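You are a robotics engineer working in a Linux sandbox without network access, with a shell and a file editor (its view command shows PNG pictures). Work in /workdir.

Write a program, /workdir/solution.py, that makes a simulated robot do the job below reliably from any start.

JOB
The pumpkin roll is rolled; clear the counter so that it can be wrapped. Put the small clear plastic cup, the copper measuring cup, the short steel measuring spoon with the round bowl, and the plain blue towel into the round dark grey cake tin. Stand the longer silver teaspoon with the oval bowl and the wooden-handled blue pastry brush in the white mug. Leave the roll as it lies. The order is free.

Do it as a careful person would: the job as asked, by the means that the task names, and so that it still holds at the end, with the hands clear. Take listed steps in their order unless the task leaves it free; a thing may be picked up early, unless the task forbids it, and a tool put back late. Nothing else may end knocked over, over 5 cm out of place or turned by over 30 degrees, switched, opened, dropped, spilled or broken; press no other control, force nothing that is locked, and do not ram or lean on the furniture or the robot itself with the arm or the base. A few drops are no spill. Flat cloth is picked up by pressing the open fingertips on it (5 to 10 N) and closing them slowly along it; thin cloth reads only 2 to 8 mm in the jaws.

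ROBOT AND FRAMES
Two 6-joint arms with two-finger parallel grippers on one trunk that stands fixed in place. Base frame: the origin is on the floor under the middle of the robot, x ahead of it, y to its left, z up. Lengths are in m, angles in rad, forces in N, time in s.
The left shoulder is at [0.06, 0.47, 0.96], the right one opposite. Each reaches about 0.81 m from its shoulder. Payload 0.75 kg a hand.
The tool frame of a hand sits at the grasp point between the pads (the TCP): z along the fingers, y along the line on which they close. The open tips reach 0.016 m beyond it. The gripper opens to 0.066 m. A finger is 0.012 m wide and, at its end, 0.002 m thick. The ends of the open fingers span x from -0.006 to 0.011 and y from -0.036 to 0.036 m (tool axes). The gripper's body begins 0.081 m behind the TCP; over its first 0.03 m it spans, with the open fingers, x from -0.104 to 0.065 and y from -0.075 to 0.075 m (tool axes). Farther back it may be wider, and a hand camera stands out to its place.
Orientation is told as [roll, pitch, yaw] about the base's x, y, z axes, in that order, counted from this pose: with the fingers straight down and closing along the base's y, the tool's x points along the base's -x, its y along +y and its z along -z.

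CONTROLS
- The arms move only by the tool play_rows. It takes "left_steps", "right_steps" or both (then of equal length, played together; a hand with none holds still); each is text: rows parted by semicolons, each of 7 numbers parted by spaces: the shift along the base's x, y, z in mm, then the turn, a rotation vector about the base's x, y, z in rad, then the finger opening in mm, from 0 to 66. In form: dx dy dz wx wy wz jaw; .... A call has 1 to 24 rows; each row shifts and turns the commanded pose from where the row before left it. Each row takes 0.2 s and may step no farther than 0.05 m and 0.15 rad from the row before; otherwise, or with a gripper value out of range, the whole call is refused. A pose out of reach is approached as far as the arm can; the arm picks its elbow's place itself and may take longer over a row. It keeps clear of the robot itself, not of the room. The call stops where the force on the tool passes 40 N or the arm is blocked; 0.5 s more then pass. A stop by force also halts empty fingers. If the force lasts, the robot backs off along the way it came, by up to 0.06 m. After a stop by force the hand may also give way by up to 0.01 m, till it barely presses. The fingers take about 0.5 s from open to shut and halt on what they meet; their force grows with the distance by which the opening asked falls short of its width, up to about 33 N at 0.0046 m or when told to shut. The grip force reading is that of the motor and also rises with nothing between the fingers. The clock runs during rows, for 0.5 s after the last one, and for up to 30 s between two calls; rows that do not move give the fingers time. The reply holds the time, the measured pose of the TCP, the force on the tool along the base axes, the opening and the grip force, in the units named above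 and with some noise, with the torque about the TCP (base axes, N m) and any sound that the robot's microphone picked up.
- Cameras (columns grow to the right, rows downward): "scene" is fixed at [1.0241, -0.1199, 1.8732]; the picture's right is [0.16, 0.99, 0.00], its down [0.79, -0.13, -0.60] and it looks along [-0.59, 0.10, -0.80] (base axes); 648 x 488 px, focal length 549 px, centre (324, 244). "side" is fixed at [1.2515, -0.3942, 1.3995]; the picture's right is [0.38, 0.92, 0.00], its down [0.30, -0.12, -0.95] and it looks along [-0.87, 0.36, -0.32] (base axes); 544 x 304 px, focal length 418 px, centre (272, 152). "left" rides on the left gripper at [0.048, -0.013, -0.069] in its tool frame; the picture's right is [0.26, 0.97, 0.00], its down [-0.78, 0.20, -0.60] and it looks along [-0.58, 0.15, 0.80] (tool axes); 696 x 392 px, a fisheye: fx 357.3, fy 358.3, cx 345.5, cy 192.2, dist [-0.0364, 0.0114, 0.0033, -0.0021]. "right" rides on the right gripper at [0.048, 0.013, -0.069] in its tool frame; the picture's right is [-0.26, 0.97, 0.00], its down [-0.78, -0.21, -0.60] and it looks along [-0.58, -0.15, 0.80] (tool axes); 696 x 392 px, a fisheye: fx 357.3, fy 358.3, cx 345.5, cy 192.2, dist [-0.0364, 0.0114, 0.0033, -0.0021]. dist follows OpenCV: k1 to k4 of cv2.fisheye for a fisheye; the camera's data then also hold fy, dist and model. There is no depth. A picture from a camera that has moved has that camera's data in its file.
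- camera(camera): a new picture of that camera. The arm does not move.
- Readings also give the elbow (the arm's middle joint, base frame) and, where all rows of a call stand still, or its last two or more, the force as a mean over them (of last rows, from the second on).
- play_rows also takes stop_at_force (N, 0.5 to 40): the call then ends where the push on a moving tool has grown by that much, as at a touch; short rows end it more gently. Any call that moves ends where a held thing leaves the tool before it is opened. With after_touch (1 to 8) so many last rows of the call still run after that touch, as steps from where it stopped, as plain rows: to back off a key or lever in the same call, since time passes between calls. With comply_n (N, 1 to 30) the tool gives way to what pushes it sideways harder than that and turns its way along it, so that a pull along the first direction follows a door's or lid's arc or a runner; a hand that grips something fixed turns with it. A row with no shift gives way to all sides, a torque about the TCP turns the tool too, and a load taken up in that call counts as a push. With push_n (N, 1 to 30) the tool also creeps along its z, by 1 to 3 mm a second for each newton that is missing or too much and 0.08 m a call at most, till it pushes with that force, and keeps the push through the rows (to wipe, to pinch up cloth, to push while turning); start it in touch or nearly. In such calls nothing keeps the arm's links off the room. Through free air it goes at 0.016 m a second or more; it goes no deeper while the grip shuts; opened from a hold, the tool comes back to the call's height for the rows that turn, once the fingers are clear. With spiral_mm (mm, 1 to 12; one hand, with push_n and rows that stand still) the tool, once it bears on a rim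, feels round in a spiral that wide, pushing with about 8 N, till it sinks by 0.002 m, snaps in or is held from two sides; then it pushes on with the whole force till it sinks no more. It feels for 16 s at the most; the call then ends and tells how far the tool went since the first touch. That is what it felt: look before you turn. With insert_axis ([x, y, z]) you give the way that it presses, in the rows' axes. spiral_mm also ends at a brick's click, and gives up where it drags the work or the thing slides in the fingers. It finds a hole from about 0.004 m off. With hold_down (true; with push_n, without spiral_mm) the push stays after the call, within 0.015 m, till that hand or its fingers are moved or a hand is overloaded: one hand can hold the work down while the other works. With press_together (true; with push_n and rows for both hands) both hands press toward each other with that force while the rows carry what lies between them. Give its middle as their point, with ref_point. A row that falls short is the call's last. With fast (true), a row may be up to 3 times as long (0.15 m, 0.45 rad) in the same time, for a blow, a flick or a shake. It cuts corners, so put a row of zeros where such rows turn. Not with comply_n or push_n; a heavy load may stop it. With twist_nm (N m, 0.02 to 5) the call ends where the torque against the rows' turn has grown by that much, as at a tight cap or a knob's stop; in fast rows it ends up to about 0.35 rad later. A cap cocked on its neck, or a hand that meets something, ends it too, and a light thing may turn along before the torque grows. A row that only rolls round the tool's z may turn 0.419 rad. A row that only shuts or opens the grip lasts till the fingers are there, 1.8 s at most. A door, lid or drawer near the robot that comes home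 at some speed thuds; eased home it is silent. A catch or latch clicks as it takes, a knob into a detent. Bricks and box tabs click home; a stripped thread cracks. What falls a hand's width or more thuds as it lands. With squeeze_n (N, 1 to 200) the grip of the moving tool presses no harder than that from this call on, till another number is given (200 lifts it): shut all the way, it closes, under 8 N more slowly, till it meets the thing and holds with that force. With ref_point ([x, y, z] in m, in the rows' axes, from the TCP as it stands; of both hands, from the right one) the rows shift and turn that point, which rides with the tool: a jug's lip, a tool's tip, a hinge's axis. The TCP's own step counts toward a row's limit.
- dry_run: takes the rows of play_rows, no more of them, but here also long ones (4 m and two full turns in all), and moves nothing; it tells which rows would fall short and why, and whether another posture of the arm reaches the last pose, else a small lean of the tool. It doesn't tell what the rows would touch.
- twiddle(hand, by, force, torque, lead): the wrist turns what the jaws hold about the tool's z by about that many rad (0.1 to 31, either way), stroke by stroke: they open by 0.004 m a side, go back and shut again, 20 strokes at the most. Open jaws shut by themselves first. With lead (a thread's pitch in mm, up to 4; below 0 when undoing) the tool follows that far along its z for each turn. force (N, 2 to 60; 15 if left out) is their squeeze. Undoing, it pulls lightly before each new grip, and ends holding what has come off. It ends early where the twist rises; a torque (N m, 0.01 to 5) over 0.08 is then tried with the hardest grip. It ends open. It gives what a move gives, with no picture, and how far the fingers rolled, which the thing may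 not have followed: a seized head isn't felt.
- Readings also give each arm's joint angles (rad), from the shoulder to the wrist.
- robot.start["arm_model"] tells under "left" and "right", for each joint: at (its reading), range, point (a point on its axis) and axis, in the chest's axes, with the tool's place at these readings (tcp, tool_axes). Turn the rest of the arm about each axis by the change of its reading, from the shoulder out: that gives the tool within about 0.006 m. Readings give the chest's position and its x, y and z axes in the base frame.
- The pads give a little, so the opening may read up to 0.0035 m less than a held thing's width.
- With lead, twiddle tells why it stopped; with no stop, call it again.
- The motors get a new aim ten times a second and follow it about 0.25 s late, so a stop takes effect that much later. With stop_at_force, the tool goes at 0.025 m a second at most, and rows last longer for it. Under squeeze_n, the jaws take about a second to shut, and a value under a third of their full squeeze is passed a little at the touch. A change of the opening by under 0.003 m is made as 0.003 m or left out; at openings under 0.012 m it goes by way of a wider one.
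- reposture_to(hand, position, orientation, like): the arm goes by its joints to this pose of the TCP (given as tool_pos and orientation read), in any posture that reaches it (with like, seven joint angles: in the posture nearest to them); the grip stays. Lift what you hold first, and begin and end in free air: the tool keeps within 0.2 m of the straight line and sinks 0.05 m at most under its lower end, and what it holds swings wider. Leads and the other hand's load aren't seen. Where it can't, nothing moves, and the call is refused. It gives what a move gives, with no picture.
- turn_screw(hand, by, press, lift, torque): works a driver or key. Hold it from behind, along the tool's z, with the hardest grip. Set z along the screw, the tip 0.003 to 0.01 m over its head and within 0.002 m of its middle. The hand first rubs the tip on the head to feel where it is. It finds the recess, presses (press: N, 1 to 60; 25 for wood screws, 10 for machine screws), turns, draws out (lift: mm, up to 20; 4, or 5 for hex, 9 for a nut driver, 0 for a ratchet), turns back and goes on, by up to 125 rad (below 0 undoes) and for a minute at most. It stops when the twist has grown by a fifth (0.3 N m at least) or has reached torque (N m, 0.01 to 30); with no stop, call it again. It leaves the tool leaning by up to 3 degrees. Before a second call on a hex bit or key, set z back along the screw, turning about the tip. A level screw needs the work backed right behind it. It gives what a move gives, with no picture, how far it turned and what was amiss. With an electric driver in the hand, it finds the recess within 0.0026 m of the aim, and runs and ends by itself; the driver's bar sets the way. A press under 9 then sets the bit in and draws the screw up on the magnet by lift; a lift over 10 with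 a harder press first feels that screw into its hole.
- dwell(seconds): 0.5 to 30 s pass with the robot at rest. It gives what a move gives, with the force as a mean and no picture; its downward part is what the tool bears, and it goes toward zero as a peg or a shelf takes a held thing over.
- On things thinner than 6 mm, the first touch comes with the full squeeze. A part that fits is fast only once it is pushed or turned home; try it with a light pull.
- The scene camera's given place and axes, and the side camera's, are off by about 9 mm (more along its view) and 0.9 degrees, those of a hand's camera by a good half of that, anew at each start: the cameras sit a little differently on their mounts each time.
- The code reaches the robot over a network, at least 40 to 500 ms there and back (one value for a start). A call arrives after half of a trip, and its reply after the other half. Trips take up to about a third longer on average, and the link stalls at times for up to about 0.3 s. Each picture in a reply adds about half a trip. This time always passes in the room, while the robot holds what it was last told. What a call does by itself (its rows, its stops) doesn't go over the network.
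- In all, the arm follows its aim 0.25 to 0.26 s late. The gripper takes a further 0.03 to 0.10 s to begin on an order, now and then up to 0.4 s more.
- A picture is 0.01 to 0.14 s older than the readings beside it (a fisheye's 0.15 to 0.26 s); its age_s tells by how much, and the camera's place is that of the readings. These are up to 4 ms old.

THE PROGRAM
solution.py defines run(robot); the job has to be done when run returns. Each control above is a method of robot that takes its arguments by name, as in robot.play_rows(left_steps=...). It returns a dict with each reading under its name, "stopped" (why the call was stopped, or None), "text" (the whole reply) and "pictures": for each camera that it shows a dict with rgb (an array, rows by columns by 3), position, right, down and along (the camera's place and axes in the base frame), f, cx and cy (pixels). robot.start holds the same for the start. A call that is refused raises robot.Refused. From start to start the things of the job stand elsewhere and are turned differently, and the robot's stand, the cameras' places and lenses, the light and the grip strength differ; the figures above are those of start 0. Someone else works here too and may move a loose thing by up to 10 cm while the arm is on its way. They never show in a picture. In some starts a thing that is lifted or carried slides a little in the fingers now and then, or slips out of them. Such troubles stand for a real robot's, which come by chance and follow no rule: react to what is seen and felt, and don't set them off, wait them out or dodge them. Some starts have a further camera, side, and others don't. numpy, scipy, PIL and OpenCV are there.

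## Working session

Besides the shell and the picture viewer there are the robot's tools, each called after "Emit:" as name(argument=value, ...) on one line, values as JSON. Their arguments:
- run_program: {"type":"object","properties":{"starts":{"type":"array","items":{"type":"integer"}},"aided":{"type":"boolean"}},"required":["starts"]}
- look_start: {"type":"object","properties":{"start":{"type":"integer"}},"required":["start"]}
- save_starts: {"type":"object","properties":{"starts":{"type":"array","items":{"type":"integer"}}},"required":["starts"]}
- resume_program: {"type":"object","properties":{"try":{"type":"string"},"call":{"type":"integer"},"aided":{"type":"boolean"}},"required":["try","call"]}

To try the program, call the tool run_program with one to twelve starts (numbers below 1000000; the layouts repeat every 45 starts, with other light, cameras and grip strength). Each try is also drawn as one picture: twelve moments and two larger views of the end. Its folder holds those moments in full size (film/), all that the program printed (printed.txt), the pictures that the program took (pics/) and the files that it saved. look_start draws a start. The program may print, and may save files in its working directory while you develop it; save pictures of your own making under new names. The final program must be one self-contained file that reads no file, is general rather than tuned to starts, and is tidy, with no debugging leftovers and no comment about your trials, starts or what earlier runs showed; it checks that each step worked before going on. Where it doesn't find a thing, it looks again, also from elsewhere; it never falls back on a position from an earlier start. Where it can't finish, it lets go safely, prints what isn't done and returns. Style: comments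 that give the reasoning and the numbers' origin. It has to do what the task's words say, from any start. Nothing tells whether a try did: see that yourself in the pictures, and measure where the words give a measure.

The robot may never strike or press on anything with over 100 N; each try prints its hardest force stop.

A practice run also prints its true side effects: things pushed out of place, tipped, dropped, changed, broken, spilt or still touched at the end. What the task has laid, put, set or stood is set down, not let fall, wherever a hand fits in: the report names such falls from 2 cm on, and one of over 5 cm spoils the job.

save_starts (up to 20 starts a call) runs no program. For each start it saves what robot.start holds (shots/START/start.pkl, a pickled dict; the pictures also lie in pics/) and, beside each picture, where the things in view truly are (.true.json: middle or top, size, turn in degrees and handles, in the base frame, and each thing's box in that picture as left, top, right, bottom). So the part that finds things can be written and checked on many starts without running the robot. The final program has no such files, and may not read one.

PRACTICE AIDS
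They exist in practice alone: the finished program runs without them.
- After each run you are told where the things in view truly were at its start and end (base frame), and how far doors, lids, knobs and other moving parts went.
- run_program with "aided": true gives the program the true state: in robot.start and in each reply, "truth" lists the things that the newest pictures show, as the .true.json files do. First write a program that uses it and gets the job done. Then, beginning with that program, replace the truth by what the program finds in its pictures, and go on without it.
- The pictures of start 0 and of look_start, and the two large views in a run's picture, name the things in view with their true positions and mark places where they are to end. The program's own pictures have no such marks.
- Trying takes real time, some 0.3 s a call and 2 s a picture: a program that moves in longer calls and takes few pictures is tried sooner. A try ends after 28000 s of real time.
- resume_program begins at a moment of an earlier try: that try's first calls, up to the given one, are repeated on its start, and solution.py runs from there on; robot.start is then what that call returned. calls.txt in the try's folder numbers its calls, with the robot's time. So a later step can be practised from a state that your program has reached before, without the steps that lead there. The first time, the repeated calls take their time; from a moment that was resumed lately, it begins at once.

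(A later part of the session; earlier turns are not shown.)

```bash
cd /workdir && cat src/j_watch.py
```

```text
# ---------------------------------------------------------------- keeping track of the counter

# Here the hands hide nothing of the counter from the scene camera.
PARKING = {'left': np.array([0.30, 0.42, 1.17]), 'right': np.array([0.30, -0.40, 1.17])}
# The stretch of counter that each hand's camera surveys: its ends in x and in y.
BEAT = {'left': ((0.36, 0.70), (-0.1, 0.3)), 'right': ((0.42, 0.72), (-0.4, 0.12))}
HOME = {CLEAR_CUP: TIN, COPPER_CUP: TIN, MEASURING_SPOON: TIN, TEASPOON: MUG, BRUSH: MUG}
SIMILAR = {CLEAR_CUP, MEASURING_SPOON, TEASPOON}        # in colour and in the size of their bowls


def sure(thing, least=0.38):
    """In two close views a thing mostly scores 0.4 to 0.7, and a chance match 0.35 at most."""
    return thing is not None and thing.score > least and thing.seen > 0.8


def spots_over(x, y, spacing=0.03):
    return np.stack(combinations(np.arange(*x, spacing), np.arange(*y, spacing), [TOP]), -1)


class Kitchen:
    """The two arms, what is known of the counter, and the ways to look at it."""

    def __init__(self, robot):
        self.robot = robot
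        self.arms = [Arm(robot, side) for side in SHOULDER]
        self.things = {}            # by kind, as last seen; not what is in a hand
        self.stowed = set()         # the kinds that are in their homes
        self.lost = set()           # those that are no longer where they were last seen
        self.fallen = Counter()     # those that have slipped out: the tries left to take them again
        self.balked = Counter()     # how often the fingers have stopped short of a thing
        self.missed = Counter()     # and how often they have failed to shut on it
        self.towel = None           # points on it
        self.snags = []             # where the present load has come down on something
        self.nudge = np.zeros(6)    # of the scene camera
        # Until the counter has been surveyed, all of it counts as taken up to the mug's height.
        self.clutter = Field(box((0.3, 0.9), (-0.6, 0.8), (TOP, MUG_RIM), 0.02), 0.02)
        self.surveyed, self.ours, self.slab = [], [], None

    def others(self, *kinds):
        return [thing for kind, thing in self.things.items() if kind not in kinds]

    def room(self, arm=None, without=(), postures=()):
        """What is in the way. For a given arm that includes the other one, also in `postures`."""
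        beside = [other.field(*postures) for other in self.arms if arm and other is not arm]
        return Room([self.clutter] + beside + self.others(*HOME), self.others(TIN, MUG, *without) + self.snags,
                    self.sway())

    def sway(self):
        """The standing brush is a long lever on the mug, and may have swung round since it was seen.
        A teaspoon that has gone may stand there as well; it is 65 mm shorter."""
        lower = [0] * (BRUSH in self.stowed | self.lost) + [0.065] * (TEASPOON in self.lost)
        return [Thing(SWAY, self.things[MUG].position - by * UP, LEVEL) for by in lower if MUG in self.things]

    def move(self, arm, goal, urgent=False):
        arm.follow(route(arm, goal, self.room(arm), urgent))

    def park(self, but=None):
        """Take the free arms out of the way."""
        for arm in self.arms:
            if arm is not but and not arm.parked and not arm.held:
                self.move(arm, arm.solve(PARKING[arm.side], DOWN), urgent=True)
                arm.parked = True

    def screens(self, but=None, loads=True):
        """What hides the counter from the cameras."""
        hulls = [hull for arm in self.arms if arm is not but for hull in arm.hulls()]
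        return hulls + [hull for arm in self.arms if arm.held and loads
                        for hull in arm.held.carried(*arm.pose(arm.q)).hulls]

    def scene(self, loads=True):
        view = View(self.robot.camera(camera='scene')['pictures']['scene'], None, self.screens(None, loads))
        view.nudge = self.nudge
        view.place()
        return view

    def picture(self, arm, loads=True):
        return arm.picture(self.screens(arm, loads))

    def look(self, spots, count=2, distance=0.19):
        """New views of these spots, by a free hand if one can see them, and by the scene camera."""
        def reluctance(arm):
            return apart(spots.mean(0), SHOULDER[arm.side]) + 0.15 * arm.parked + 10 * bool(arm.held)

        views = []
        for arm in sorted(self.arms, key=reluctance):
            with suppress(NoWay):
                while len(views) < count:
                    self.park(but=arm)
                    self.move(arm, best_view(arm, spots, views, self.room(arm), distance))
                    views.append(self.picture(arm))
        return views + [self.scene()]

    def tour(self, rolls, earlier=()):
        """Views of all the counter; different wrist angles tell the errors of the joints apart."""
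        views = []
        for arm in self.arms:
            self.park(but=arm)
            for roll in rolls:
                own = [view for view in [*earlier, *views] if view.arm is arm]
                with suppress(NoWay):
                    self.move(arm, best_view(arm, spots_over(*BEAT[arm.side]), own, self.room(arm), 0.24, roll))
                    views.append(self.picture(arm))
        self.park()
        return views

    def survey(self):
        """Calibrate the arms on a round of pictures, and find everything in these."""
        views = []
        for _ in range(3):
            views += self.tour((0, 1.3, 2.5, 0.6, -1.3, -2.5, -0.6), views)
            scene = self.scene()
            if calibrate(self.arms, [scene] + views):
                break
        else:
            raise Trouble('the cameras could not be calibrated')
        self.nudge, views = scene.nudge, [scene] + views
        # The large and the colourful first: they then cannot be taken for one of the spoons.
        for kind in TIN, MUG, BRUSH, COPPER_CUP, TEASPOON, MEASURING_SPOON, CLEAR_CUP:
            found = self.unrivalled(kind, views, self.others())
            if found and found[0].score > 0.25:
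                self.things[kind] = found[0]
            if not found or not sure(found[0]):
                self.lost.add(kind)
        self.towel = find_towel(views, self.others())
        self.ours = [thing.cloud for thing in self.others()] + [self.towel] * (self.towel is not None)
        self.surveyed, self.slab = views, find_slab(views)
        self.clutter = clutter(views, self.slab, self.ours)
        self.check([scene])

    def worktop(self, thing):
        """The map of where this thing could be laid: the bare counter and its own place."""
        own = np.zeros(COUNTER.shape, np.uint8)
        fill_hull(own, COUNTER.index(thing.cloud)[:, ::-1])
        return self.slab & (bare_counter([self.scene()]) | (cv2.dilate(own, np.ones((5, 5))) > 0))

    def note(self, thing):
        """Take down a thing's new pose; what is in it has moved along."""
        kind, before = thing.kind, self.things.get(thing.kind, thing)
        for inside in self.stowed:
            if HOME.get(inside) is kind:
                self.things[inside] = self.things[inside].shifted(thing.middle - before.middle)
        self.things[kind] = thing
        if self.clutter.distance(thing.cloud).min() < 0:      # the survey took it for clutter
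            self.ours.append(thing.cloud)
            self.clutter = clutter(self.surveyed, self.slab, self.ours)

    def check(self, views):
        """Bring the things on the counter up to date; tells whether none of them has gone."""
        in_place = True
        for kind in [kind for kind in self.things if kind not in self.stowed | self.lost]:
            thing, shown, others = self.things[kind], views, self.others(kind)
            if self.in_tin(kind):
                shown, others = [against_tin(view, self.things[TIN]) for view in views], self.others(kind, TIN)
            again = refit(thing, shown, others)
            if sure(again):
                # A partial view must not spoil a pose that it bears out nearly as well.
                if fit([thing], np.zeros((1, 3)), shown, others, 0.001).score < 0.8 * again.score:
                    self.note(again)
            elif again and again.seen > 0.2 and again.score < 0.11:
                in_place = False
                self.lost.add(kind)
                for guess in self.candidates(kind, views, others, thing.middle)[:1]:
                    if guess.score > 0.25:
                        self.note(guess)
        return in_place

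    def in_tin(self, kind):
        return self.things[kind].level == TIN_FLOOR and TIN in self.things

    def search_tin(self, kind, views):
        """The thing in the tin, or None. The things in there look much alike, so nearness to
        where it was last known has to help."""
        tin, last = self.things[TIN], self.things.get(kind, self.things[TIN])
        found = search(kind, [against_tin(view, tin) for view in views], self.others(kind, TIN),
                       TIN_FLOOR, tin.middle, TIN_INSIDE, 4)
        return max((thing for thing in found if thing.score > 0.22 and thing.seen > 0.7
                    and apart(thing.cloud, tin.middle).max() < TIN_INSIDE + 0.015),
                   key=lambda thing: thing.score - 3 * apart(thing.middle, last.middle), default=None)

    def search_mug(self, kind):
        """The utensil in the mug, or None. In two close views an empty mug scores 0.13 at most."""
        mug, others = self.home(kind), [self.things[other] for other in self.stowed & {TEASPOON, BRUSH} - {kind}]
        thing = refit_standing(kind, mug, self.look(mug.position + circle(0.06, 0.015)), others)
        return thing if thing.score > 0.16 and thing.seen > 0.4 else None

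    def settle(self, kind, seen):
        """Take a thing as stowed if it was seen in its home."""
        if seen is None:
            raise Trouble('the %s is not seen in the %s' % (kind.name, HOME[kind].name))
        self.things[kind] = seen
        self.lost.discard(kind)
        self.stowed.add(kind)

    def unrivalled(self, kind, views, others, near=None):
        """The likeliest places of a thing on the counter, but for those that a similar thing
        fits better whose own place is not known."""
        found = search(kind, views, others, near=near)
        placed = {kind, *self.stowed, *(thing.kind for thing in others)}
        placed |= {arm.held.kind for arm in self.arms if arm.held}
        for similar in SIMILAR - placed if kind in SIMILAR else ():
            for rival in search(similar, views, others, near=near)[:1]:
                found = [thing for thing in found
                         if thing.score > rival.score or apart(thing.middle, rival.middle) > 0.02]
        return found

    def candidates(self, kind, views, others, near=None):
        """The same, with what the survey took for clutter marked down as a likely look-alike."""
        found = self.unrivalled(kind, views, others, near)
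        for thing in found:
            thing.score -= 0.1 * (np.median(self.clutter.distance(thing.cloud)) < 0.005)
        return sorted((thing for thing in found if thing.score > 0.17), key=lambda thing: -thing.score)

    def suspects(self, kind):
        """Where a thing may be: where it was, what the scene camera shows, what a new tour shows."""
        last = [self.things[kind]] if kind in self.things else []
        if kind not in self.lost:
            yield from last
        self.park()
        shown = self.candidates(kind, [self.scene()], self.others(kind))[:2]
        yield from sorted(last + shown, key=lambda thing: -getattr(thing, 'score', 0.25))
        yield from self.candidates(kind, self.tour((0, 1.3, -1.3)) + [self.scene()], self.others(kind))[:3]

    def locate(self, kind):
        """Find a thing by new, close views. A poor match counts only if nothing else turns up:
        a spoon that juts out over the counter's edge has no better one."""
        thing, poor = None, []
        for suspect in self.suspects(kind):
            views = self.look(suspect.cloud[:20])
            found = self.candidates(kind, views, self.others(kind, *self.lost), suspect.middle)[:1]
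            if found and sure(found[0], 0.3):
                thing = found[0]
            elif kind in HOME and TIN in self.things and apart(suspect.middle, self.things[TIN].middle) < 0.16:
                thing = self.search_tin(kind, views)
            if thing:
                break
            poor += [match for match in found if sure(match, 0.22)]
        if thing is None and HOME.get(kind) is MUG and (inside := self.search_mug(kind)):
            return self.settle(kind, inside)
        thing = thing or max(poor, key=lambda match: match.score, default=None)
        self.lost.discard(kind)
        if thing is None:
            gone = {kind} | {inside for inside in self.stowed if HOME.get(inside, TIN) is kind}
            self.things = {other.kind: other for other in self.others(*gone)}
            self.stowed -= gone
            raise NoWay('the %s was not found' % kind.name)
        self.note(thing)
        self.check(views)

    def catch_up(self):
        """Find whatever has been moved, for it may be in the way."""
        for kind in sorted(self.lost, key=lambda kind: -kind.radius):
            try:
                self.locate(kind)
            except Trouble as trouble:
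                print(trouble)

    def home(self, kind):
        home = HOME.get(kind, TIN)
        if home not in self.things:
            self.locate(home)
        return self.things[home]

    def locate_towel(self):
        """Points on the towel, from a hand's view: the scene camera alone is up to 15 mm off."""
        for attempt in range(3):
            if attempt or self.towel is None:
                self.park()
                views = [self.scene()] + (self.tour((0, 1.3, -1.3)) if attempt == 2 else [])
                self.towel = find_towel(views, self.others(TIN))
            if self.towel is not None:
                guess, views = self.towel.mean(0), self.look(spread_out(self.towel, 30), 1, 0.24)
                on_tin = apart(guess, self.home(TOWEL).middle) < TIN_INSIDE + 0.03      # after a miss
                self.towel = find_towel(views, self.others(TIN, *self.stowed - {BRUSH}), TIN_RIM if on_tin else TOP)
                if self.towel is not None and apart(self.towel.mean(0), guess) < (0.08 if on_tin else 0.03):
                    return self.check(views)
        raise NoWay('the towel was not found')
```

```bash
cd /workdir && grep -n -i -E "start[s ]|trial|tried|run[s ]|debug|TODO|practice|truth|earlier|open\(|pickle|np\.load|imread|import " solution.py | cut -c1-170
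```

```text
6:import copy
7:from collections import Counter
8:from contextlib import suppress
9:from functools import cached_property, partial
11:import cv2
12:import numpy as np
13:from scipy.ndimage import distance_transform_edt, map_coordinates
14:from scipy.spatial.transform import Rotation
262:    """A map of part of the counter from above: rows run along x, columns along y."""
548:        rows, turned, run = [], path[0].copy(), np.zeros(6)
553:            run = np.where(sense == self.sense, run, 0) + moving * np.abs(q - turned)
564:            missed = np.clip(self.goal - self.q, -0.01, 0.01) * (run > 0.012)
674:    """The shape of a thing in its own axes, which start under the middle of its bowl or head,
742:    """Position and axes of a utensil whose head stands at `foot` and whose handle runs through `top`."""
1107:    # The edge is taken to run straight on where too little of it has been seen.
1230:def best_view(arm, spots, earlier, room, distance, roll=None):
1231:    """Joint angles from which the hand's camera adds the most to the `earlier` views of `spots`.
1233:    random, count = np.random.default_rng(len(earlier)), 5000
1254:    for view in earlier:
1467:    are tried, or those near `like`, and then others ever nearer to the best of them."""
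1598:        # The next one to be tried has to differ in place or direction.
1772:    def tour(self, rolls, earlier=()):
1778:                own = [view for view in [*earlier, *views] if view.arm is arm]
```

```bash
cd /workdir && cat src/c_cam.py src/f_things.py
```

```text
# ---------------------------------------------------------------- pictures

class View:
    """One picture with its lens and, after calibration, its true pose. `arm` carries the camera;
    `screens` are hulls of what stood in its way."""

    def __init__(self, picture, arm=None, screens=()):
        self.rgb, self.screens = picture['rgb'], screens
        self.focal = np.array([picture['f'], picture.get('fy', picture['f'])])
        self.centre = np.array([picture['cx'], picture['cy']])
        self.dist = np.array(picture['dist']) if picture.get('model') == 'fisheye' else None
        u, _, vt = np.linalg.svd(np.array([picture['right'], picture['down'], picture['along']]).T)
        self.mount = np.array(picture['position'], float), u @ vt
        self.arm = arm
        if arm:
            self.q, self.opening = arm.q.copy(), arm.opening
            tcp, axes = arm.nominal(self.q)
            self.mount = (self.mount[0] - tcp) @ axes, axes.T @ self.mount[1]
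        self.nudge = np.zeros(6)        # shift and turn of this one picture
        self.special = {}               # pictures of colours that are told in another way than usual
        self.place()

    def pose_with(self, errors):
        position, axes = self.mount
        if self.arm:
            _, _, tcp, tool = self.arm.chain(self.q, errors)
            position, axes = tcp + tool @ (position + errors[12:15]), tool @ rot(errors[15:]) @ axes
        return position + self.nudge[:3], rot(self.nudge[3:]) @ axes

    def place(self):
        self.position, self.axes = self.pose_with(self.arm.errors if self.arm else None)

    def stretch(self, angle):
        """The fisheye's radius in the picture over the angle off its axis."""
        a, k = np.minimum(angle, 1.4) ** 2, self.dist
        return 1 + a * (k[0] + a * (k[1] + a * (k[2] + a * k[3])))

    def project(self, points):
        p = (points - self.position) @ self.axes
        if self.dist is None:
            return p[..., :2] / np.maximum(p[..., 2:], 1e-3) * self.focal + self.centre
        radius = np.hypot(p[..., :1], p[..., 1:2]) + 1e-12
        angle = np.arctan2(radius, p[..., 2:])
        return p[..., :2] * (angle * self.stretch(angle) / radius) * self.focal + self.centre

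    def rays(self, pixels):
        """Unit directions in the camera's own axes."""
        p = (pixels - self.centre) / self.focal
        if self.dist is None:
            return unit(np.concatenate([p, np.ones_like(p[..., :1])], -1))
        radius = np.linalg.norm(p, axis=-1, keepdims=True) + 1e-12
        angle = radius
        for _ in range(6):
            angle = radius / self.stretch(angle)
        return np.concatenate([p * np.sin(angle) / radius, np.cos(angle)], -1)

    def cover(self, parts):
        """The mask of the pixels that these convex clusters of points cover."""
        mask = np.zeros(self.rgb.shape[:2], np.uint8)
        for part in parts:
            if ((part - self.position) @ self.axes[:, 2]).min() > 0:
                fill_hull(mask, self.project(part))
        return mask

    @cached_property
    def shades(self):
        return shades(self)

    def colour(self, name):
        """A picture of how well each pixel has this colour, from 0 to 1."""
        return self.special[name] if name in self.special else COLOURS[name](*self.shades)

    @cached_property
    def clear(self):
        return self.unblocked() & (1 - self.cover(self.screens))

    def unblocked(self):
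        """The mask of the pixels that show the room, not the hand's own fingers."""
        mask = np.zeros(self.rgb.shape[:2], np.uint8)
        if self.arm:
            tcp, axes = self.arm.pose(self.q)
            fingers = tcp + finger_points(self.opening, np.linspace(.016, -.072, 23)) @ axes.T
            mask = self.cover(finger[i:i + 2].reshape(-1, 3) for i in range(22)
                              for finger in fingers.reshape(2, 23, 6, 3))
            # The lens leaves the corners black.
            mask |= cv2.circle(np.ones_like(mask), tuple(self.centre.astype(int)), 365, 0, -1)
        return cv2.erode(1 - mask, np.ones((11, 11)), borderValue=0)


def fill_hull(image, pixels, value=1):
    corners = np.round(np.clip(pixels, -4000, 4000) * 16).astype(np.int32)
    cv2.fillConvexPoly(image, cv2.convexHull(corners), value, cv2.LINE_8, 4)


class Grid:
    """A map of part of the counter from above: rows run along x, columns along y."""

    COARSE = 8      # pixel places are smooth, so they are worked out for every eighth cell only

    def __init__(self, low, high, cell=0.001):
        self.low, self.cell = np.array(low[:2], float), cell
        size = (np.array(high[:2]) - self.low) / cell / self.COARSE
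        self.shape = tuple(int(n) * self.COARSE for n in np.ceil(size))

    def points(self, z=TOP, every=1):
        x, y = (self.low[i] + (np.arange(0, self.shape[i], every) + (every - 1) / 2) * self.cell
                for i in (0, 1))
        return np.stack(np.broadcast_arrays(x[:, None], y[None], z), -1)

    def at(self, index, z=TOP):
        xy = self.low + np.asarray(index) * self.cell
        return np.concatenate([xy, np.full(xy.shape[:-1] + (1,), z)], -1)

    def index(self, points):
        return (points[..., :2] - self.low) / self.cell

    def enlarge(self, coarse):
        return cv2.resize(coarse.astype(np.float32), self.shape[::-1])

    def pixels(self, view, z=TOP):
        return self.enlarge(view.project(self.points(z, self.COARSE)))

    def footprint(self, view, z=TOP):
        """The length on the counter that one pixel of the view covers."""
        square = ((self.points(z, self.COARSE) - view.position) ** 2).sum(-1)
        return self.enlarge(square / max(view.position[2] - z, 0.01) / view.focal[0])


def blur(image, sigma):
    return cv2.GaussianBlur(image, (0, 0), sigma)


def masked_blur(image, mask, sigma):
    return blur(image * mask, sigma) / (blur(mask, sigma) + 1e-4)


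def sample(image, pixels):
    return cv2.remap(image, pixels, None, cv2.INTER_LINEAR)


# ---------------------------------------------------------------- calibration

# The counter is speckled and flat. Matching its speckles between pictures ties all cameras
# together, and the hands' pictures then tell the errors of the arms to within a millimetre.

WORK_AREA = (0.2, -0.48), (0.9, 0.8)      # what the two arms reach of the counter, with a margin


def speckles(view, grid):
    """The counter's speckles as this view shows them from above, and where it shows them."""
    rgb = view.rgb.astype(np.float32)
    red, green, blue = cv2.split(blur(rgb, 2))
    light = (red + green + blue) / 3
    beige = (light > 0.5 * np.percentile(light, 90)) & (red >= 0.99 * blue) & (blue > 0.45 * red)
    beige = cv2.erode(beige.astype(np.float32), np.ones((5, 5)), borderValue=0)
    pixels = grid.pixels(view)
    mask = ((sample(beige, pixels) > 0.5) & (grid.footprint(view) < 0.0045)).astype(np.float32)
    per_cell = grid.cell * view.focal[0] / (view.position[2] - TOP)
    grey = sample(blur(np.log(rgb.mean(-1) + 10), max(0.3, 0.3 * per_cell)), pixels)
    # Speckles are 2 to 6 mm across; clipping keeps the edges of things from outweighing them.
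    band = (masked_blur(grey, mask, 1.1) - masked_blur(grey, mask, 3)) * mask
    return np.float16(np.clip(band / (masked_blur(np.abs(band), mask, 6) + 1e-3), -2.5, 2.5)), mask > 0


def match_speckles(first, second, reach, half=16, spacing=20, most=40):
    """Pairs of map cells that show the same patch of counter and agree with one another."""
    a, mask_a, b, mask_b = map(np.float32, first + second)
    size, rim = (2 * half + 1,) * 2, half + reach + 1
    shared = cv2.blur(mask_a, size) * cv2.blur(mask_b, size)
    spots = np.argwhere(shared[rim:-rim:spacing, rim:-rim:spacing] > 0.7) * spacing + rim
    pairs = []
    for i, j in np.random.default_rng(0).permutation(spots)[:most]:
        score = cv2.matchTemplate(b[i - rim + 1:i + rim, j - rim + 1:j + rim],
                                  a[i - half:i + half + 1, j - half:j + half + 1],
                                  cv2.TM_CCORR_NORMED)
        _, best, _, (v, u) = cv2.minMaxLoc(score)
        if best < 0.4 or min(u, v) == 0 or max(u, v) == 2 * reach:
            continue
        # A parabola through the peak's neighbours gives the fraction of a cell.
        before, after = score[[u - 1, u], [v, v - 1]], score[[u + 1, u], [v, v + 1]]
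        peak = (u, v) + (before - after) / (2 * (before + after - 2 * best) - 1e-9)
        score[max(u - 3, 0):u + 4, max(v - 3, 0):v + 4] = 0
        if score.max() < 0.85 * best:
            pairs.append([(i, j), peak + (i - reach, j - reach)])
    if len(pairs) < 8:
        return None
    here, there = np.array(pairs, np.float32).transpose(1, 0, 2).copy()
    model, agree = cv2.estimateAffine2D(here, there, ransacReprojThreshold=2.5 + reach / 20)
    if model is None or agree.sum() < 8:
        return None
    return here[agree.ravel() > 0], there[agree.ravel() > 0]


def link_terms(a, b, rays_a, rays_b):
    """By what angles b misses the counter points that a sees, the derivative of that by the
    shifts and turns of a and of b, and the points' distances from b."""
    def crossed(v):
        return inverse(np.cross(np.eye(3), v[:, None]))
    slope = rays_a @ a.axes.T
    slope = slope / slope[:, 2:]
    reach = slope * (TOP - a.position[2])
    onto_counter = np.eye(3) - slope[:, :, None] * UP
    offset = a.position + reach - b.position
    distance, toward = np.linalg.norm(offset, axis=1), unit(offset)
    across = (np.eye(3) - toward[:, :, None] * toward[:, None]) / distance[:, None, None]
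    seen = rays_b @ b.axes.T
    moved = across @ onto_counter
    derivative = np.concatenate([moved, moved @ crossed(reach), -across, -crossed(seen)], -1)
    return toward - seen, derivative, distance


def adjust(arms, views, links):
    """Gauss-Newton fit of the arms' errors and the pictures' nudges; gives the median miss."""
    # The scene camera is off by about 9 mm and 0.9 degrees; a hand's picture only by rounding.
    spread = np.concatenate([Kinematics.SPREAD] * len(arms) + [
        np.repeat((.0004, .001) if view.arm else (.008, .012), 3) for view in views])
    ends = np.cumsum([18] * len(arms) + [6] * len(views))
    for step in range(8):
        state = np.concatenate([arm.errors for arm in arms] + [view.nudge for view in views])
        effect = {}
        for view, end in zip(views, ends[len(arms):]):
            effect[view] = np.zeros((6, len(state)))
            effect[view][:, end - 6:end] = np.eye(6)
            for k in range(18 if view.arm else 0):
                position, axes = view.pose_with(view.arm.errors + 1e-6 * np.eye(18)[k])
                effect[view][:, 18 * arms.index(view.arm) + k] = 1e6 * np.r_[
                    position - view.position, rotvec(axes @ view.axes.T)]
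        normal, gradient, misses = np.diag(spread ** -2.0), state / spread ** 2, []
        for a, b, rays_a, rays_b in links:
            residual, derivative, distance = link_terms(a, b, rays_a, rays_b)
            miss = np.linalg.norm(residual, axis=1) * distance
            misses.append(miss)
            # A match is good to 0.5 mm; once the fit is near, wrong ones lose their weight.
            weight = (distance / 0.0005) ** 2 / (1 + (miss / (0.02 if step < 3 else 0.0007)) ** 2)
            weighted = (derivative * weight[:, None, None]).reshape(-1, 12).T
            both = np.vstack([effect[a], effect[b]])
            normal += both.T @ (weighted @ derivative.reshape(-1, 12)) @ both
            gradient += both.T @ (weighted @ residual.ravel())
        parts = np.split(state - np.linalg.solve(normal, gradient), ends[:-1])
        for arm, part in zip(arms, parts):
            arm.errors = part
        for view, part in zip(views, parts[len(arms):]):
            view.nudge = part
            view.place()
    return np.median(np.concatenate(misses))


def calibrate(arms, views):
    """Fit the arms and the scene camera (the first view); tells whether the fit can be trusted."""
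    grid = Grid(*WORK_AREA)
    # Uncalibrated pictures are up to 40 mm apart on the counter, fitted ones under 5 mm.
    for reach, partners in (40, 3), (40, 3), (5, 5):
        maps = [speckles(view, grid) for view in views]
        links, count = [], dict.fromkeys(views, 0)
        for i, a in enumerate(views[1:], 1):
            overlap = [(maps[i][1][::8, ::8] & mask[::8, ::8]).sum() * (j != i)
                       for j, (_, mask) in enumerate(maps)]
            for j in {0, *np.argsort(overlap)[-partners:]} - {i}:
                cells = match_speckles(maps[i], maps[j], reach)
                if cells:
                    b = views[j]
                    links.append((a, b, *(unit(grid.at(c) - v.position) @ v.axes
                                          for v, c in zip((a, b), cells))))
                    count[a] += len(cells[0])
                    count[b] += len(cells[0])
        if not links:
            return False
        miss = adjust(arms, views, links)
    tied = [view.arm for view in views if count[view] >= 30]
    return miss < 0.001 and None in tied and all(tied.count(arm) >= 4 for arm in arms)


# ---------------------------------------------------------------- the things of the job

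LEVEL, FLIPPED = np.eye(3), about(0, np.pi)


def circle(z, radius, x=0.0, across=None, count=24):
    """A level circle, or an ellipse if `across` gives its half width."""
    return heading(np.arange(count) * 2 * np.pi / count) * (radius, across or radius, 0) + (x, 0, z)


def section(x, width, low, high):
    y = width / 2
    return np.array([(x, -y, low), (x, -y, high), (x, y, high), (x, y, low)])


def spread_out(points, count):
    """Some of the points, each the farthest from those before it, so that the first few already
    outline the shape."""
    chosen, distance = [], np.linalg.norm(points - points.mean(0), axis=1) + 1
    for _ in range(count):
        chosen.append(points[distance.argmax()])
        distance = np.minimum(distance, np.linalg.norm(points - chosen[-1], axis=1))
    return np.array(chosen)


class Field:
    """A table of the distance from a cloud of balls of this radius."""

    REACH = 0.07

    def __init__(self, cloud, cell, radius=0.0):
        self.cell, self.low = cell, cloud.min(0) - self.REACH - radius
        self.size = cloud.max(0) + self.REACH + radius - self.low
        empty = np.ones((self.size / cell).astype(int) + 2, np.uint8)
        empty[tuple(np.round((cloud - self.low) / cell).astype(int).T)] = 0
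        # First within each layer and then across them: all at once takes six times the memory.
        most = int((self.REACH + radius) / cell) + 1
        within = np.minimum(most, [cv2.distanceTransform(layer, cv2.DIST_L2, cv2.DIST_MASK_PRECISE)
                                   for layer in empty]) ** 2
        square = within.copy()
        for step in range(1, most):
            np.minimum(square[step:], within[:-step] + step ** 2, out=square[step:])
            np.minimum(square[:-step], within[step:] + step ** 2, out=square[:-step])
        self.table = np.sqrt(square) * cell - radius

    def distance(self, points):
        points = points - self.low
        inside = (points > 0) & (points < self.size)
        inside = inside[..., 0] & inside[..., 1] & inside[..., 2]
        distance = np.full(inside.shape, self.REACH)
        distance[inside] = map_coordinates(self.table, points[inside].T / self.cell, order=1)
        return distance


class Kind:
    """The shape of a thing in its own axes, which start under the middle of its bowl or head,
    with x along its handle. Each part is (colour, outline, outline, ...), lofted between these.
    Each grip is (x, z, width, round): where the fingers take it, by a round body or a flat handle."""

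    def __init__(self, name, *parts, rests=(LEVEL,), grips=(), squeeze=200):
        self.name, self.grips, self.squeeze = name, np.array(grips), squeeze
        self.rests = rests      # the ways it may lie
        self.parts = [(colour, [np.vstack(pair) for pair in zip(outlines, outlines[1:])])
                      for colour, *outlines in parts]
        surface = []
        for _, *outlines in parts:
            for a, b in zip(outlines, outlines[1:]):
                for outline in np.linspace(a, b, int(np.abs(b - a).max() / 0.002) + 2):
                    after = np.roll(outline, 1, 0)
                    steps = int(np.linalg.norm(after - outline, axis=1).max() / 0.002) + 1
                    surface += list(np.linspace(outline, after, steps, endpoint=False))
        self.cloud, self.field = spread_out(np.vstack(surface), 250), Field(np.vstack(surface), 0.002)
        self.middle = self.parts[0][1][0].mean(0)
        self.radius = np.linalg.norm(self.cloud - self.middle, axis=1).max()
        self.span = self.cloud[:, 0].min(), self.cloud[:, 0].max()
        self.handled = self.span[1] > 1.2 * self.cloud[:, 1].max()
        self.colours = {colour: [hull for same, hulls in self.parts if same == colour for hull in hulls]
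                        for colour, _ in self.parts if colour}


def cup_rests(slope):
    """Upside down, upright, or on its side, rolled at most until its tab meets the counter."""
    return [FLIPPED, LEVEL, *about(1, slope - np.pi / 2) @ about(2, np.linspace(-2.03, 2.03, 7))]


# All sizes were measured in calibrated pictures.
TIN_FLOOR, TIN_RIM, TIN_INSIDE = TOP + 0.004, TOP + 0.075, 0.095
MUG_FLOOR, MUG_RIM, MUG_INSIDE = TOP + 0.007, TOP + 0.095, 0.035
TIN = Kind('cake tin', ('dark', circle(0, .098), circle(.075, .103)),
           (None, circle(.004, TIN_INSIDE), circle(.075, .098)))
MUG = Kind('mug', ('pale', circle(0, .038), circle(.095, .039)),
           ('white', circle(.094, .039), circle(.095, .039)),
           (None, circle(.007, MUG_INSIDE), circle(.095, MUG_INSIDE)),
           ('pale', *(section(0, .013, .023, .031) @ about(1, -turn) * (1.2, 1, 1) + (.039, 0, .053)
                      for turn in np.linspace(0, np.pi, 6))))
# The fingers close lightly on the cups: plastic gives, and a tapered wall shoots out of a hard grip.
CLEAR_CUP = Kind('clear cup', ('grey', circle(0, .017), circle(.033, .023)),
                 ('grey', section(.023, .014, .032, .033), section(.038, .014, .032, .033)),
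                 rests=cup_rests(0.18), grips=[(0, .0165, .044, True)], squeeze=8)
COPPER_CUP = Kind('copper cup', ('copper', circle(0, .019), circle(.03, .028)),
                  ('copper', section(.028, .016, .029, .03), section(.046, .016, .029, .03)),
                  rests=cup_rests(0.29), grips=[(0, .015, .054, True)], squeeze=5)
MEASURING_SPOON = Kind('measuring spoon', ('steel', circle(0, .012), circle(.014, .018)),
                       ('steel', section(.018, .009, .011, .013), section(.066, .011, .009, .012)),
                       rests=(LEVEL, FLIPPED),
                       grips=[(0, .012, .036, True)] * 3 + [(x, .011, .009, False) for x in (.033, .04, .05)])
TEASPOON = Kind('teaspoon', ('steel', circle(.002, .014, 0, .009), circle(.009, .023, 0, .0145)),
                ('steel', section(.023, .005, .009, .011), section(.05, .006, .009, .011),
                 section(.117, .01, .001, .003)),
                rests=(LEVEL, FLIPPED),
                grips=[(x, .008, .005 if x < .06 else .007, False) for x in (.04, .08, .09, .1)])
BRUSH = Kind('pastry brush',
             ('blue', section(-.027, .036, 0, .011), section(.027, .036, 0, .011)),
             ('wood', section(.027, .025, .001, .009), section(.08, .017, .001, .009),
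              section(.179, .017, .001, .009)),
             grips=[(x, .005, .024 if x < .06 else .018, False) for x in (.045, .08, .095, .11, .13, .15)])
# The space above the mug in which the brush's handle may be, whichever way it leans.
SWAY = Kind('sway', (None, circle(.095, .04), circle(.21, .09), circle(.215, .001)))
# The towel as it hangs from the fingers, in tool axes.
TOWEL = Kind('towel', ('blue', circle(.016, .06, 0, .01), circle(.11, .08, 0, .04)))


def standing(kind, foot, top, spin):
    """Position and axes of a utensil whose head stands at `foot` and whose handle runs through `top`."""
    x, y, z = np.moveaxis(top - foot, -1, 0)
    azimuth, lean = np.arctan2(y, x), np.arctan2(np.hypot(x, y), z)
    axes = about(2, azimuth) @ about(1, lean) @ about(2, spin - azimuth) @ about(1, -np.pi / 2)
    return foot - axes @ (kind.span[0], 0, 0.005), axes


class Thing:
    """A thing of known shape at a pose."""

    level = None        # the height of what it lies on

    def __init__(self, kind, position, axes):
        self.kind, self.position, self.axes = kind, position, axes

    @classmethod
    def lying(cls, kind, spot, yaw, rest=0, level=TOP):
        """With the middle of its first part over `spot`."""
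        axes = about(2, yaw) @ kind.rests[rest]
        middle = axes @ kind.middle
        thing = cls(kind, np.r_[spot[:2] - middle[:2], level - (kind.cloud @ axes[2]).min()], axes)
        thing.yaw, thing.rest, thing.level = yaw, rest, level
        return thing

    def shifted(self, shift):
        thing = copy.copy(self)
        thing.position = self.position + shift
        return thing

    def carried(self, tcp, axes):
        """For a thing given in tool axes: where it is with the tool at this pose."""
        return Thing(self.kind, tcp + axes @ self.position, axes @ self.axes)

    def seen_from(self, tcp, axes):
        return Thing(self.kind, (self.position - tcp) @ axes, axes.T @ self.axes)

    def world(self, points):
        return self.position + points @ self.axes.T

    def distance(self, points):
        return self.kind.field.distance((points - self.position) @ self.axes)

    @property
    def middle(self):
        return self.world(self.kind.middle)

    @property
    def foot(self):
        """The tip of a utensil's head."""
        return self.world(np.array([self.kind.span[0], 0, 0.005]))

    @property
    def cloud(self):
        return self.world(self.kind.cloud)

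    @property
    def hulls(self):
        return [self.world(hull) for _, hulls in self.kind.parts for hull in hulls]
```

Emit:
run_program(starts=[40,41,42,43,44])

```text
start 40: the program ran to its end; ended at 744 s after 366 calls; force stops 4, the hardest at 40 N; side effects: none; picture: runs/048_start40/film.png
truly, at the start (base frame, m): small clear cup middle [0.645, 0.067, 0.936], turned 132.0 degrees; cake tin middle [0.555, 0.25, 0.947], turned 90.0 degrees; copper measuring cup middle [0.668, 0.029, 0.925], turned 78.0 degrees; steel measuring spoon middle [0.55, 0.084, 0.917], turned 90.0 degrees; plain tea towel middle [0.569, 0.46, 0.912], its own corners [[0.671, 0.379, 0.91], [0.672, 0.385, 0.912], [0.664, 0.383, 0.914], [0.662, 0.381, 0.916]], 26% lying open; teaspoon middle [0.45, 0.03, 0.917], turned -180.0 degrees; mug middle [0.667, -0.152, 0.957], turned 94.0 degrees; pastry brush middle [0.48, -0.04, 0.916], turned 180.0 degrees; dial middle [0.61, -0.36, 0.958], turned to 0.0 degrees (shut 0.0, open 355.0); kitchen timer middle [0.61, -0.36, 0.927], turned 100.0 degrees
truly, at the end (base frame, m): small clear cup middle [0.622, 0.231, 0.936], turned -179.0 degrees; cake tin middle [0.555, 0.25, 0.947], turned 90.0 degrees; copper measuring cup middle [0.534, 0.197, 0.929], turned 7.0 degrees; steel measuring spoon middle [0.53, 0.282, 0.921], turned -164.0 degrees; plain tea towel middle [0.563, 0.235, 0.941], its own corners [[0.627, 0.212, 0.946], [0.65, 0.234, 0.946], [0.648, 0.229, 0.953], [0.645, 0.219, 0.968]], 12% lying open; teaspoon middle [0.656, -0.193, 0.983], turned 62.0 degrees; mug middle [0.667, -0.152, 0.957], turned 94.0 degrees; pastry brush middle [0.652, -0.191, 1.014], turned 53.0 degrees; dial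 middle [0.61, -0.36, 0.958], turned to 0.0 degrees (shut 0.0, open 355.0); kitchen timer middle [0.61, -0.36, 0.927], turned 100.0 degrees; pumpkin roll middle [0.58, 0.631, 0.945]
truly, parts that move: dial turns from 0 (shut) to 355 (open) degrees: 0 at the start, 0 to 0 on the way, 0 at the end; kitchen scale tare button slides from 0 (shut) to 2 (open) mm: -0 at the start, -0 to -0 on the way, -0 at the end; tap lever turns from 0 (shut) to 55 (open) degrees: 0 at the start, 0 to 0 on the way, 0 at the end
the left arm stopped: stopped in row 3 (left hand): the force on the tool passed its limit at 40 N (the readings are from after the stop); the commanded pose is now the measured one
the left arm stopped: stopped in row 4 (left hand): the force on the tool passed its limit at 40 N (the readings are from after the stop); the commanded pose is now the measured one
The counter is cleared.

start 41: the program ran to its end; ended at 813 s after 349 calls; force stops 0; side effects: none; picture: runs/048_start41/film.png
truly, at the start (base frame, m): small clear cup middle [0.645, 0.067, 0.936], turned 132.0 degrees; cake tin middle [0.555, 0.25, 0.947], turned 90.0 degrees; copper measuring cup middle [0.668, 0.029, 0.925], turned 78.0 degrees; steel measuring spoon middle [0.55, 0.084, 0.917], turned 90.0 degrees; plain tea towel middle [0.569, 0.46, 0.912], its own corners [[0.671, 0.379, 0.91], [0.672, 0.385, 0.912], [0.664, 0.383, 0.914], [0.662, 0.381, 0.916]], 26% lying open; teaspoon middle [0.474, 0.059, 0.917], turned -116.0 degrees; mug middle [0.676, -0.159, 0.957], turned 149.0 degrees; pastry brush middle [0.48, -0.04, 0.916], turned 180.0 degrees; pumpkin roll middle [0.58, 0.631, 0.945]; dial middle [0.61, -0.36, 0.958], turned to 0.0 degrees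 (shut 0.0, open 355.0); kitchen timer middle [0.61, -0.36, 0.927], turned 100.0 degrees; steel handled bowl middle [0.528, 0.8, 0.984], turned -110.0 degrees
truly, at the end (base frame, m): small clear cup middle [0.622, 0.231, 0.937], turned 177.0 degrees; cake tin middle [0.555, 0.25, 0.947], turned 90.0 degrees; copper measuring cup middle [0.551, 0.2, 0.929], turned 14.0 degrees; steel measuring spoon middle [0.54, 0.29, 0.917], turned -180.0 degrees; plain tea towel middle [0.564, 0.242, 0.943], its own corners [[0.646, 0.222, 0.955], [0.647, 0.239, 0.966], [0.65, 0.245, 0.96], [0.648, 0.253, 0.956]], 10% lying open; teaspoon middle [0.667, -0.183, 0.985], turned 44.0 degrees; mug middle [0.676, -0.159, 0.957], turned 149.0 degrees; pastry brush middle [0.659, -0.175, 1.009], turned 16.0 degrees; dial middle [0.61, -0.36, 0.958], turned to 0.0 degrees (shut 0.0, open 355.0); kitchen timer middle [0.61, -0.36, 0.927], turned 100.0 degrees; pumpkin roll middle [0.58, 0.631, 0.945]
truly, parts that move: dial turns from 0 (shut) to 355 (open) degrees: 0 at the start, 0 to 0 on the way, 0 at the end; kitchen scale tare button slides from 0 (shut) to 2 (open) mm: -0 at the start, -0 to -0 on the way, -0 at the end; tap lever turns from 0 (shut) to 55 (open) degrees: 0 at the start, 0 to 0 on the way, 0 at the end
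The counter is cleared.

start 42: the program ran to its end; ended at 534 s after 274 calls; force stops 0; side effects: none; picture: runs/048_start42/film.png
truly, at the start (base frame, m): small clear cup middle [0.545, 0.167, 0.936], turned 132.0 degrees; cake tin middle [0.455, 0.35, 0.947], turned 90.0 degrees; copper measuring cup middle [0.568, 0.129, 0.925], turned 78.0 degrees; steel measuring spoon middle [0.45, 0.184, 0.917], turned 90.0 degrees; plain tea towel middle [0.469, 0.56, 0.912], its own corners [[0.571, 0.479, 0.91], [0.572, 0.485, 0.912], [0.564, 0.483, 0.914], [0.562, 0.481, 0.916]], 26% lying open; teaspoon middle [0.34, 0.161, 0.917], turned -43.0 degrees; mug middle [0.537, -0.085, 0.957], turned -22.0 degrees; pastry brush middle [0.38, 0.06, 0.916], turned 180.0 degrees; stand mixer speed dial middle [0.575, -0.617, 1.198], turned to 0.0 degrees (shut 0.0, open 120.0); dial middle [0.51, -0.26, 0.958], turned to 0.0 degrees (shut 0.0, open 355.0); kitchen timer middle [0.51, -0.26, 0.927], turned 100.0 degrees; kitchen scale middle [0.59, -0.41, 0.919], turned 90.0 degrees; left sink cover middle [0.57, 0.357, 0.903], turned 90.0 degrees; stand mixer head middle [0.649, -0.69, 1.196], turned to -0.0 degrees (shut 0.0, open 50.0); stand mixer middle [0.66, -0.69, 1.022], turned 90.0 degrees
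truly, at the end (base frame, m): small clear cup middle [0.506, 0.313, 0.941], turned 116.0 degrees; cake tin middle [0.455, 0.35, 0.947], turned 90.0 degrees; copper measuring cup middle [0.45, 0.392, 0.929], turned -129.0 degrees; steel measuring spoon middle [0.438, 0.345, 0.917], turned 24.0 degrees; plain tea towel middle [0.447, 0.355, 0.94], its own corners [[0.395, 0.374, 0.915], [0.4, 0.369, 0.915], [0.399, 0.365, 0.922], [0.394, 0.358, 0.922]], 10% lying open; teaspoon middle [0.544, -0.147, 0.98], turned 147.0 degrees; mug middle [0.544, -0.143, 0.957], turned -16.0 degrees; pastry brush middle [0.51, -0.129, 1.02], turned -33.0 degrees; dial middle [0.51, -0.26, 0.958], turned to 0.0 degrees (shut 0.0, open 355.0); stand mixer speed dial middle [0.575, -0.617, 1.198], turned to 0.0 degrees (shut 0.0, open 120.0); kitchen timer middle [0.51, -0.26, 0.927], turned 100.0 degrees; left sink cover middle [0.57, 0.357, 0.903], turned 90.0 degrees; kitchen scale middle [0.59, -0.41, 0.919], turned 90.0 degrees; pumpkin roll middle [0.48, 0.731, 0.945]; right sink cover middle [0.57, 0.653, 0.903], turned 90.0 degrees
truly, parts that move: stand mixer speed dial turns from 0 (shut) to 120 (open) degrees: 0 at the start, 0 to 0 on the way, 0 at the end; dial turns from 0 (shut) to 355 (open) degrees: 0 at the start, 0 to 0 on the way, 0 at the end; stand mixer head turns from 0 (shut) to 50 (open) degrees: -0 at the start, -0 to -0 on the way, -0 at the end; kitchen scale tare button slides from 0 (shut) to 2 (open) mm: -0 at the start, -0 to -0 on the way, -0 at the end; tap lever turns from 0 (shut) to 55 (open) degrees: 0 at the start, 0 to 0 on the way, 0 at the end
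The counter is cleared.

start 43: the program ran to its end; ended at 560 s after 292 calls; force stops 0; side effects: none; picture: runs/048_start43/film.png
truly, at the start (base frame, m): small clear cup middle [0.545, 0.117, 0.936], turned 132.0 degrees; cake tin middle [0.455, 0.3, 0.947], turned 90.0 degrees; copper measuring cup middle [0.568, 0.079, 0.925], turned 78.0 degrees; steel measuring spoon middle [0.45, 0.134, 0.917], turned 90.0 degrees; plain tea towel middle [0.469, 0.51, 0.912], its own corners [[0.571, 0.429, 0.91], [0.572, 0.435, 0.912], [0.564, 0.433, 0.914], [0.562, 0.431, 0.916]], 26% lying open; teaspoon middle [0.35, 0.08, 0.917], turned -180.0 degrees; mug middle [0.475, -0.066, 0.957], turned 180.0 degrees; pastry brush middle [0.38, 0.01, 0.916], turned 180.0 degrees; dial middle [0.51, -0.31, 0.958], turned to 0.0 degrees (shut 0.0, open 355.0); stand mixer speed dial middle [0.575, -0.667, 1.198], turned to 0.0 degrees (shut 0.0, open 120.0); kitchen timer middle [0.51, -0.31, 0.927], turned 100.0 degrees; kitchen scale middle [0.59, -0.46, 0.919], turned 90.0 degrees; left sink cover middle [0.57, 0.307, 0.903], turned 90.0 degrees; stand mixer head middle [0.649, -0.74, 1.196], turned to -0.0 degrees (shut 0.0, open 50.0); kitchen scale tare button middle [0.676, -0.405, 0.929], slid to -0.0 (shut 0.0, open 0.002)
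truly, at the end (base frame, m): small clear cup middle [0.527, 0.285, 0.931], turned -156.0 degrees; cake tin middle [0.455, 0.3, 0.947], turned 90.0 degrees; copper measuring cup middle [0.463, 0.344, 0.929], turned -160.0 degrees; steel measuring spoon middle [0.411, 0.283, 0.921], turned -59.0 degrees; plain tea towel middle [0.452, 0.299, 0.933], its own corners [[0.408, 0.374, 0.916], [0.376, 0.334, 0.915], [0.374, 0.335, 0.916], [0.37, 0.337, 0.918]], 10% lying open; teaspoon middle [0.518, -0.079, 0.984], turned 151.0 degrees; mug middle [0.475, -0.066, 0.957], turned 180.0 degrees; pastry brush middle [0.459, -0.065, 1.018], turned 3.0 degrees; dial middle [0.51, -0.31, 0.958], turned to 0.0 degrees (shut 0.0, open 355.0); kitchen timer middle [0.51, -0.31, 0.927], turned 100.0 degrees; stand mixer speed dial middle [0.575, -0.667, 1.198], turned to 0.0 degrees (shut 0.0, open 120.0); kitchen scale middle [0.59, -0.46, 0.919], turned 90.0 degrees; pumpkin roll middle [0.48, 0.681, 0.945]; left sink cover middle [0.57, 0.307, 0.903], turned 90.0 degrees; right sink cover middle [0.57, 0.603, 0.903], turned 90.0 degrees
truly, parts that move: dial turns from 0 (shut) to 355 (open) degrees: 0 at the start, 0 to 0 on the way, 0 at the end; stand mixer speed dial turns from 0 (shut) to 120 (open) degrees: 0 at the start, 0 to 0 on the way, 0 at the end; stand mixer head turns from 0 (shut) to 50 (open) degrees: -0 at the start, -0 to -0 on the way, -0 at the end; kitchen scale tare button slides from 0 (shut) to 2 (open) mm: -0 at the start, -0 to -0 on the way, -0 at the end
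The counter is cleared.

start 44: the program ran to its end; ended at 723 s after 352 calls; force stops 2, the hardest at 40 N; side effects: none; picture: runs/048_start44/film.png
truly, at the start (base frame, m): small clear cup middle [0.545, -0.033, 0.936], turned 132.0 degrees; cake tin middle [0.455, 0.15, 0.947], turned 90.0 degrees; copper measuring cup middle [0.568, -0.071, 0.925], turned 78.0 degrees; steel measuring spoon middle [0.45, -0.016, 0.917], turned 90.0 degrees; plain tea towel middle [0.469, 0.36, 0.912], its own corners [[0.571, 0.279, 0.91], [0.572, 0.285, 0.912], [0.564, 0.283, 0.914], [0.562, 0.281, 0.916]], 26% lying open; teaspoon middle [0.35, -0.07, 0.917], turned -180.0 degrees; mug middle [0.498, -0.343, 0.957], turned -87.0 degrees; pastry brush middle [0.447, -0.172, 0.916], turned -164.0 degrees; pumpkin roll middle [0.48, 0.531, 0.945]; steel handled bowl middle [0.428, 0.7, 0.984], turned -110.0 degrees; right sink cover middle [0.57, 0.453, 0.903], turned 90.0 degrees; dial middle [0.51, -0.46, 0.958], turned to 0.0 degrees (shut 0.0, open 355.0); kitchen timer middle [0.51, -0.46, 0.927], turned 100.0 degrees
truly, at the end (base frame, m): small clear cup middle [0.507, 0.094, 0.933], turned 178.0 degrees; cake tin middle [0.454, 0.151, 0.947], turned 90.0 degrees; copper measuring cup middle [0.478, 0.194, 0.929], turned -179.0 degrees; steel measuring spoon middle [0.447, 0.13, 0.917], turned 33.0 degrees; plain tea towel middle [0.468, 0.15, 0.935], its own corners [[0.389, 0.166, 0.915], [0.407, 0.128, 0.927], [0.407, 0.119, 0.932], [0.408, 0.075, 0.921]], 11% lying open; teaspoon middle [0.548, -0.27, 0.982], turned -144.0 degrees; mug middle [0.532, -0.302, 0.957], turned -82.0 degrees; pastry brush middle [0.548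, -0.26, 1.01], turned -133.0 degrees; pumpkin roll middle [0.48, 0.531, 0.945]; dial middle [0.51, -0.46, 0.958], turned to 0.0 degrees (shut 0.0, open 355.0); kitchen timer middle [0.51, -0.46, 0.927], turned 100.0 degrees; steel handled bowl middle [0.428, 0.7, 0.984], turned -110.0 degrees; right sink cover middle [0.57, 0.453, 0.903], turned 90.0 degrees; kitchen scale middle [0.59, -0.61, 0.919], turned 90.0 degrees; pill vial cap middle [0.7, -0.4, 0.984], turned 90.0 degrees
truly, parts that move: dial turns from 0 (shut) to 355 (open) degrees: 0 at the start, 0 to 0 on the way, 0 at the end; kitchen scale tare button slides from 0 (shut) to 2 (open) mm: -0 at the start, -0 to -0 on the way, -0 at the end; tap lever turns from 0 (shut) to 55 (open) degrees: 0 at the start, 0 to 0 on the way, 0 at the end
the fingers did not get to the clear cup
the left arm stopped: stopped in row 5 (left hand): the force on the tool passed its limit at 40 N (the readings are from after the stop); the commanded pose is now the measured one
the copper cup slides in the fingers
the left arm stopped: stopped in row 5 (left hand): the force on the tool passed its limit at 40 N (the readings are from after the stop); the commanded pose is now the measured one
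The counter is cleared.
```

View /workdir/runs/048_start40/film.png

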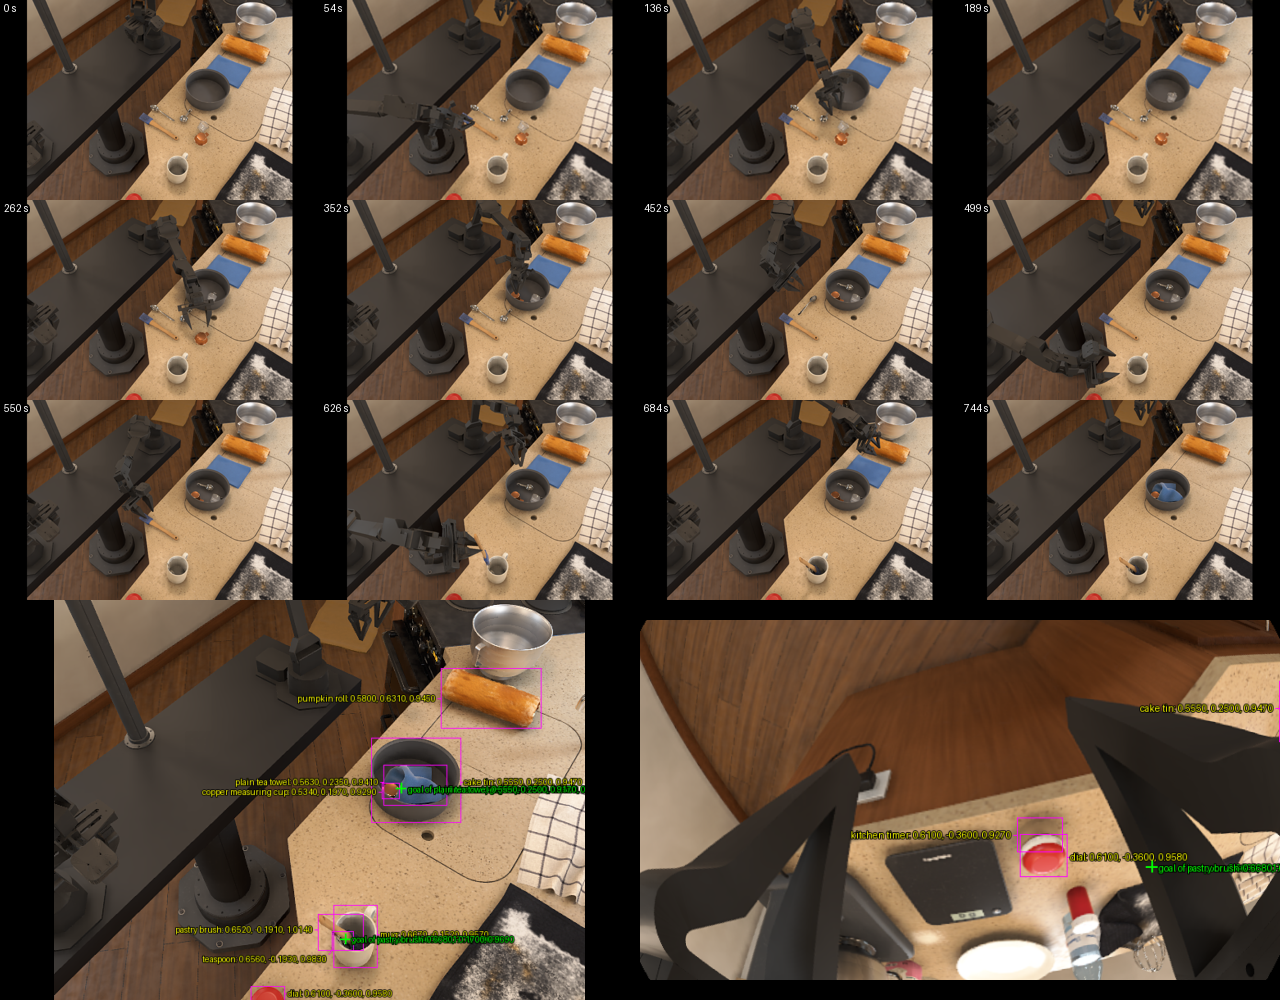

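```bash
cd /workdir && for s in 40 44; do echo == $s; grep -n -i -B3 -A3 "force on the tool" runs/048_start$s/calls.txt | cut -c1-260 | head -60; done; head -5 runs/048_start40/calls.txt | cut -c1-300
```

```text
== 40
== 44
1 0.8 s reposture_to
2 2.4 s play_rows
3 3.2 s reposture_to
4 5.5 s play_rows
5 6.9 s dwell
```

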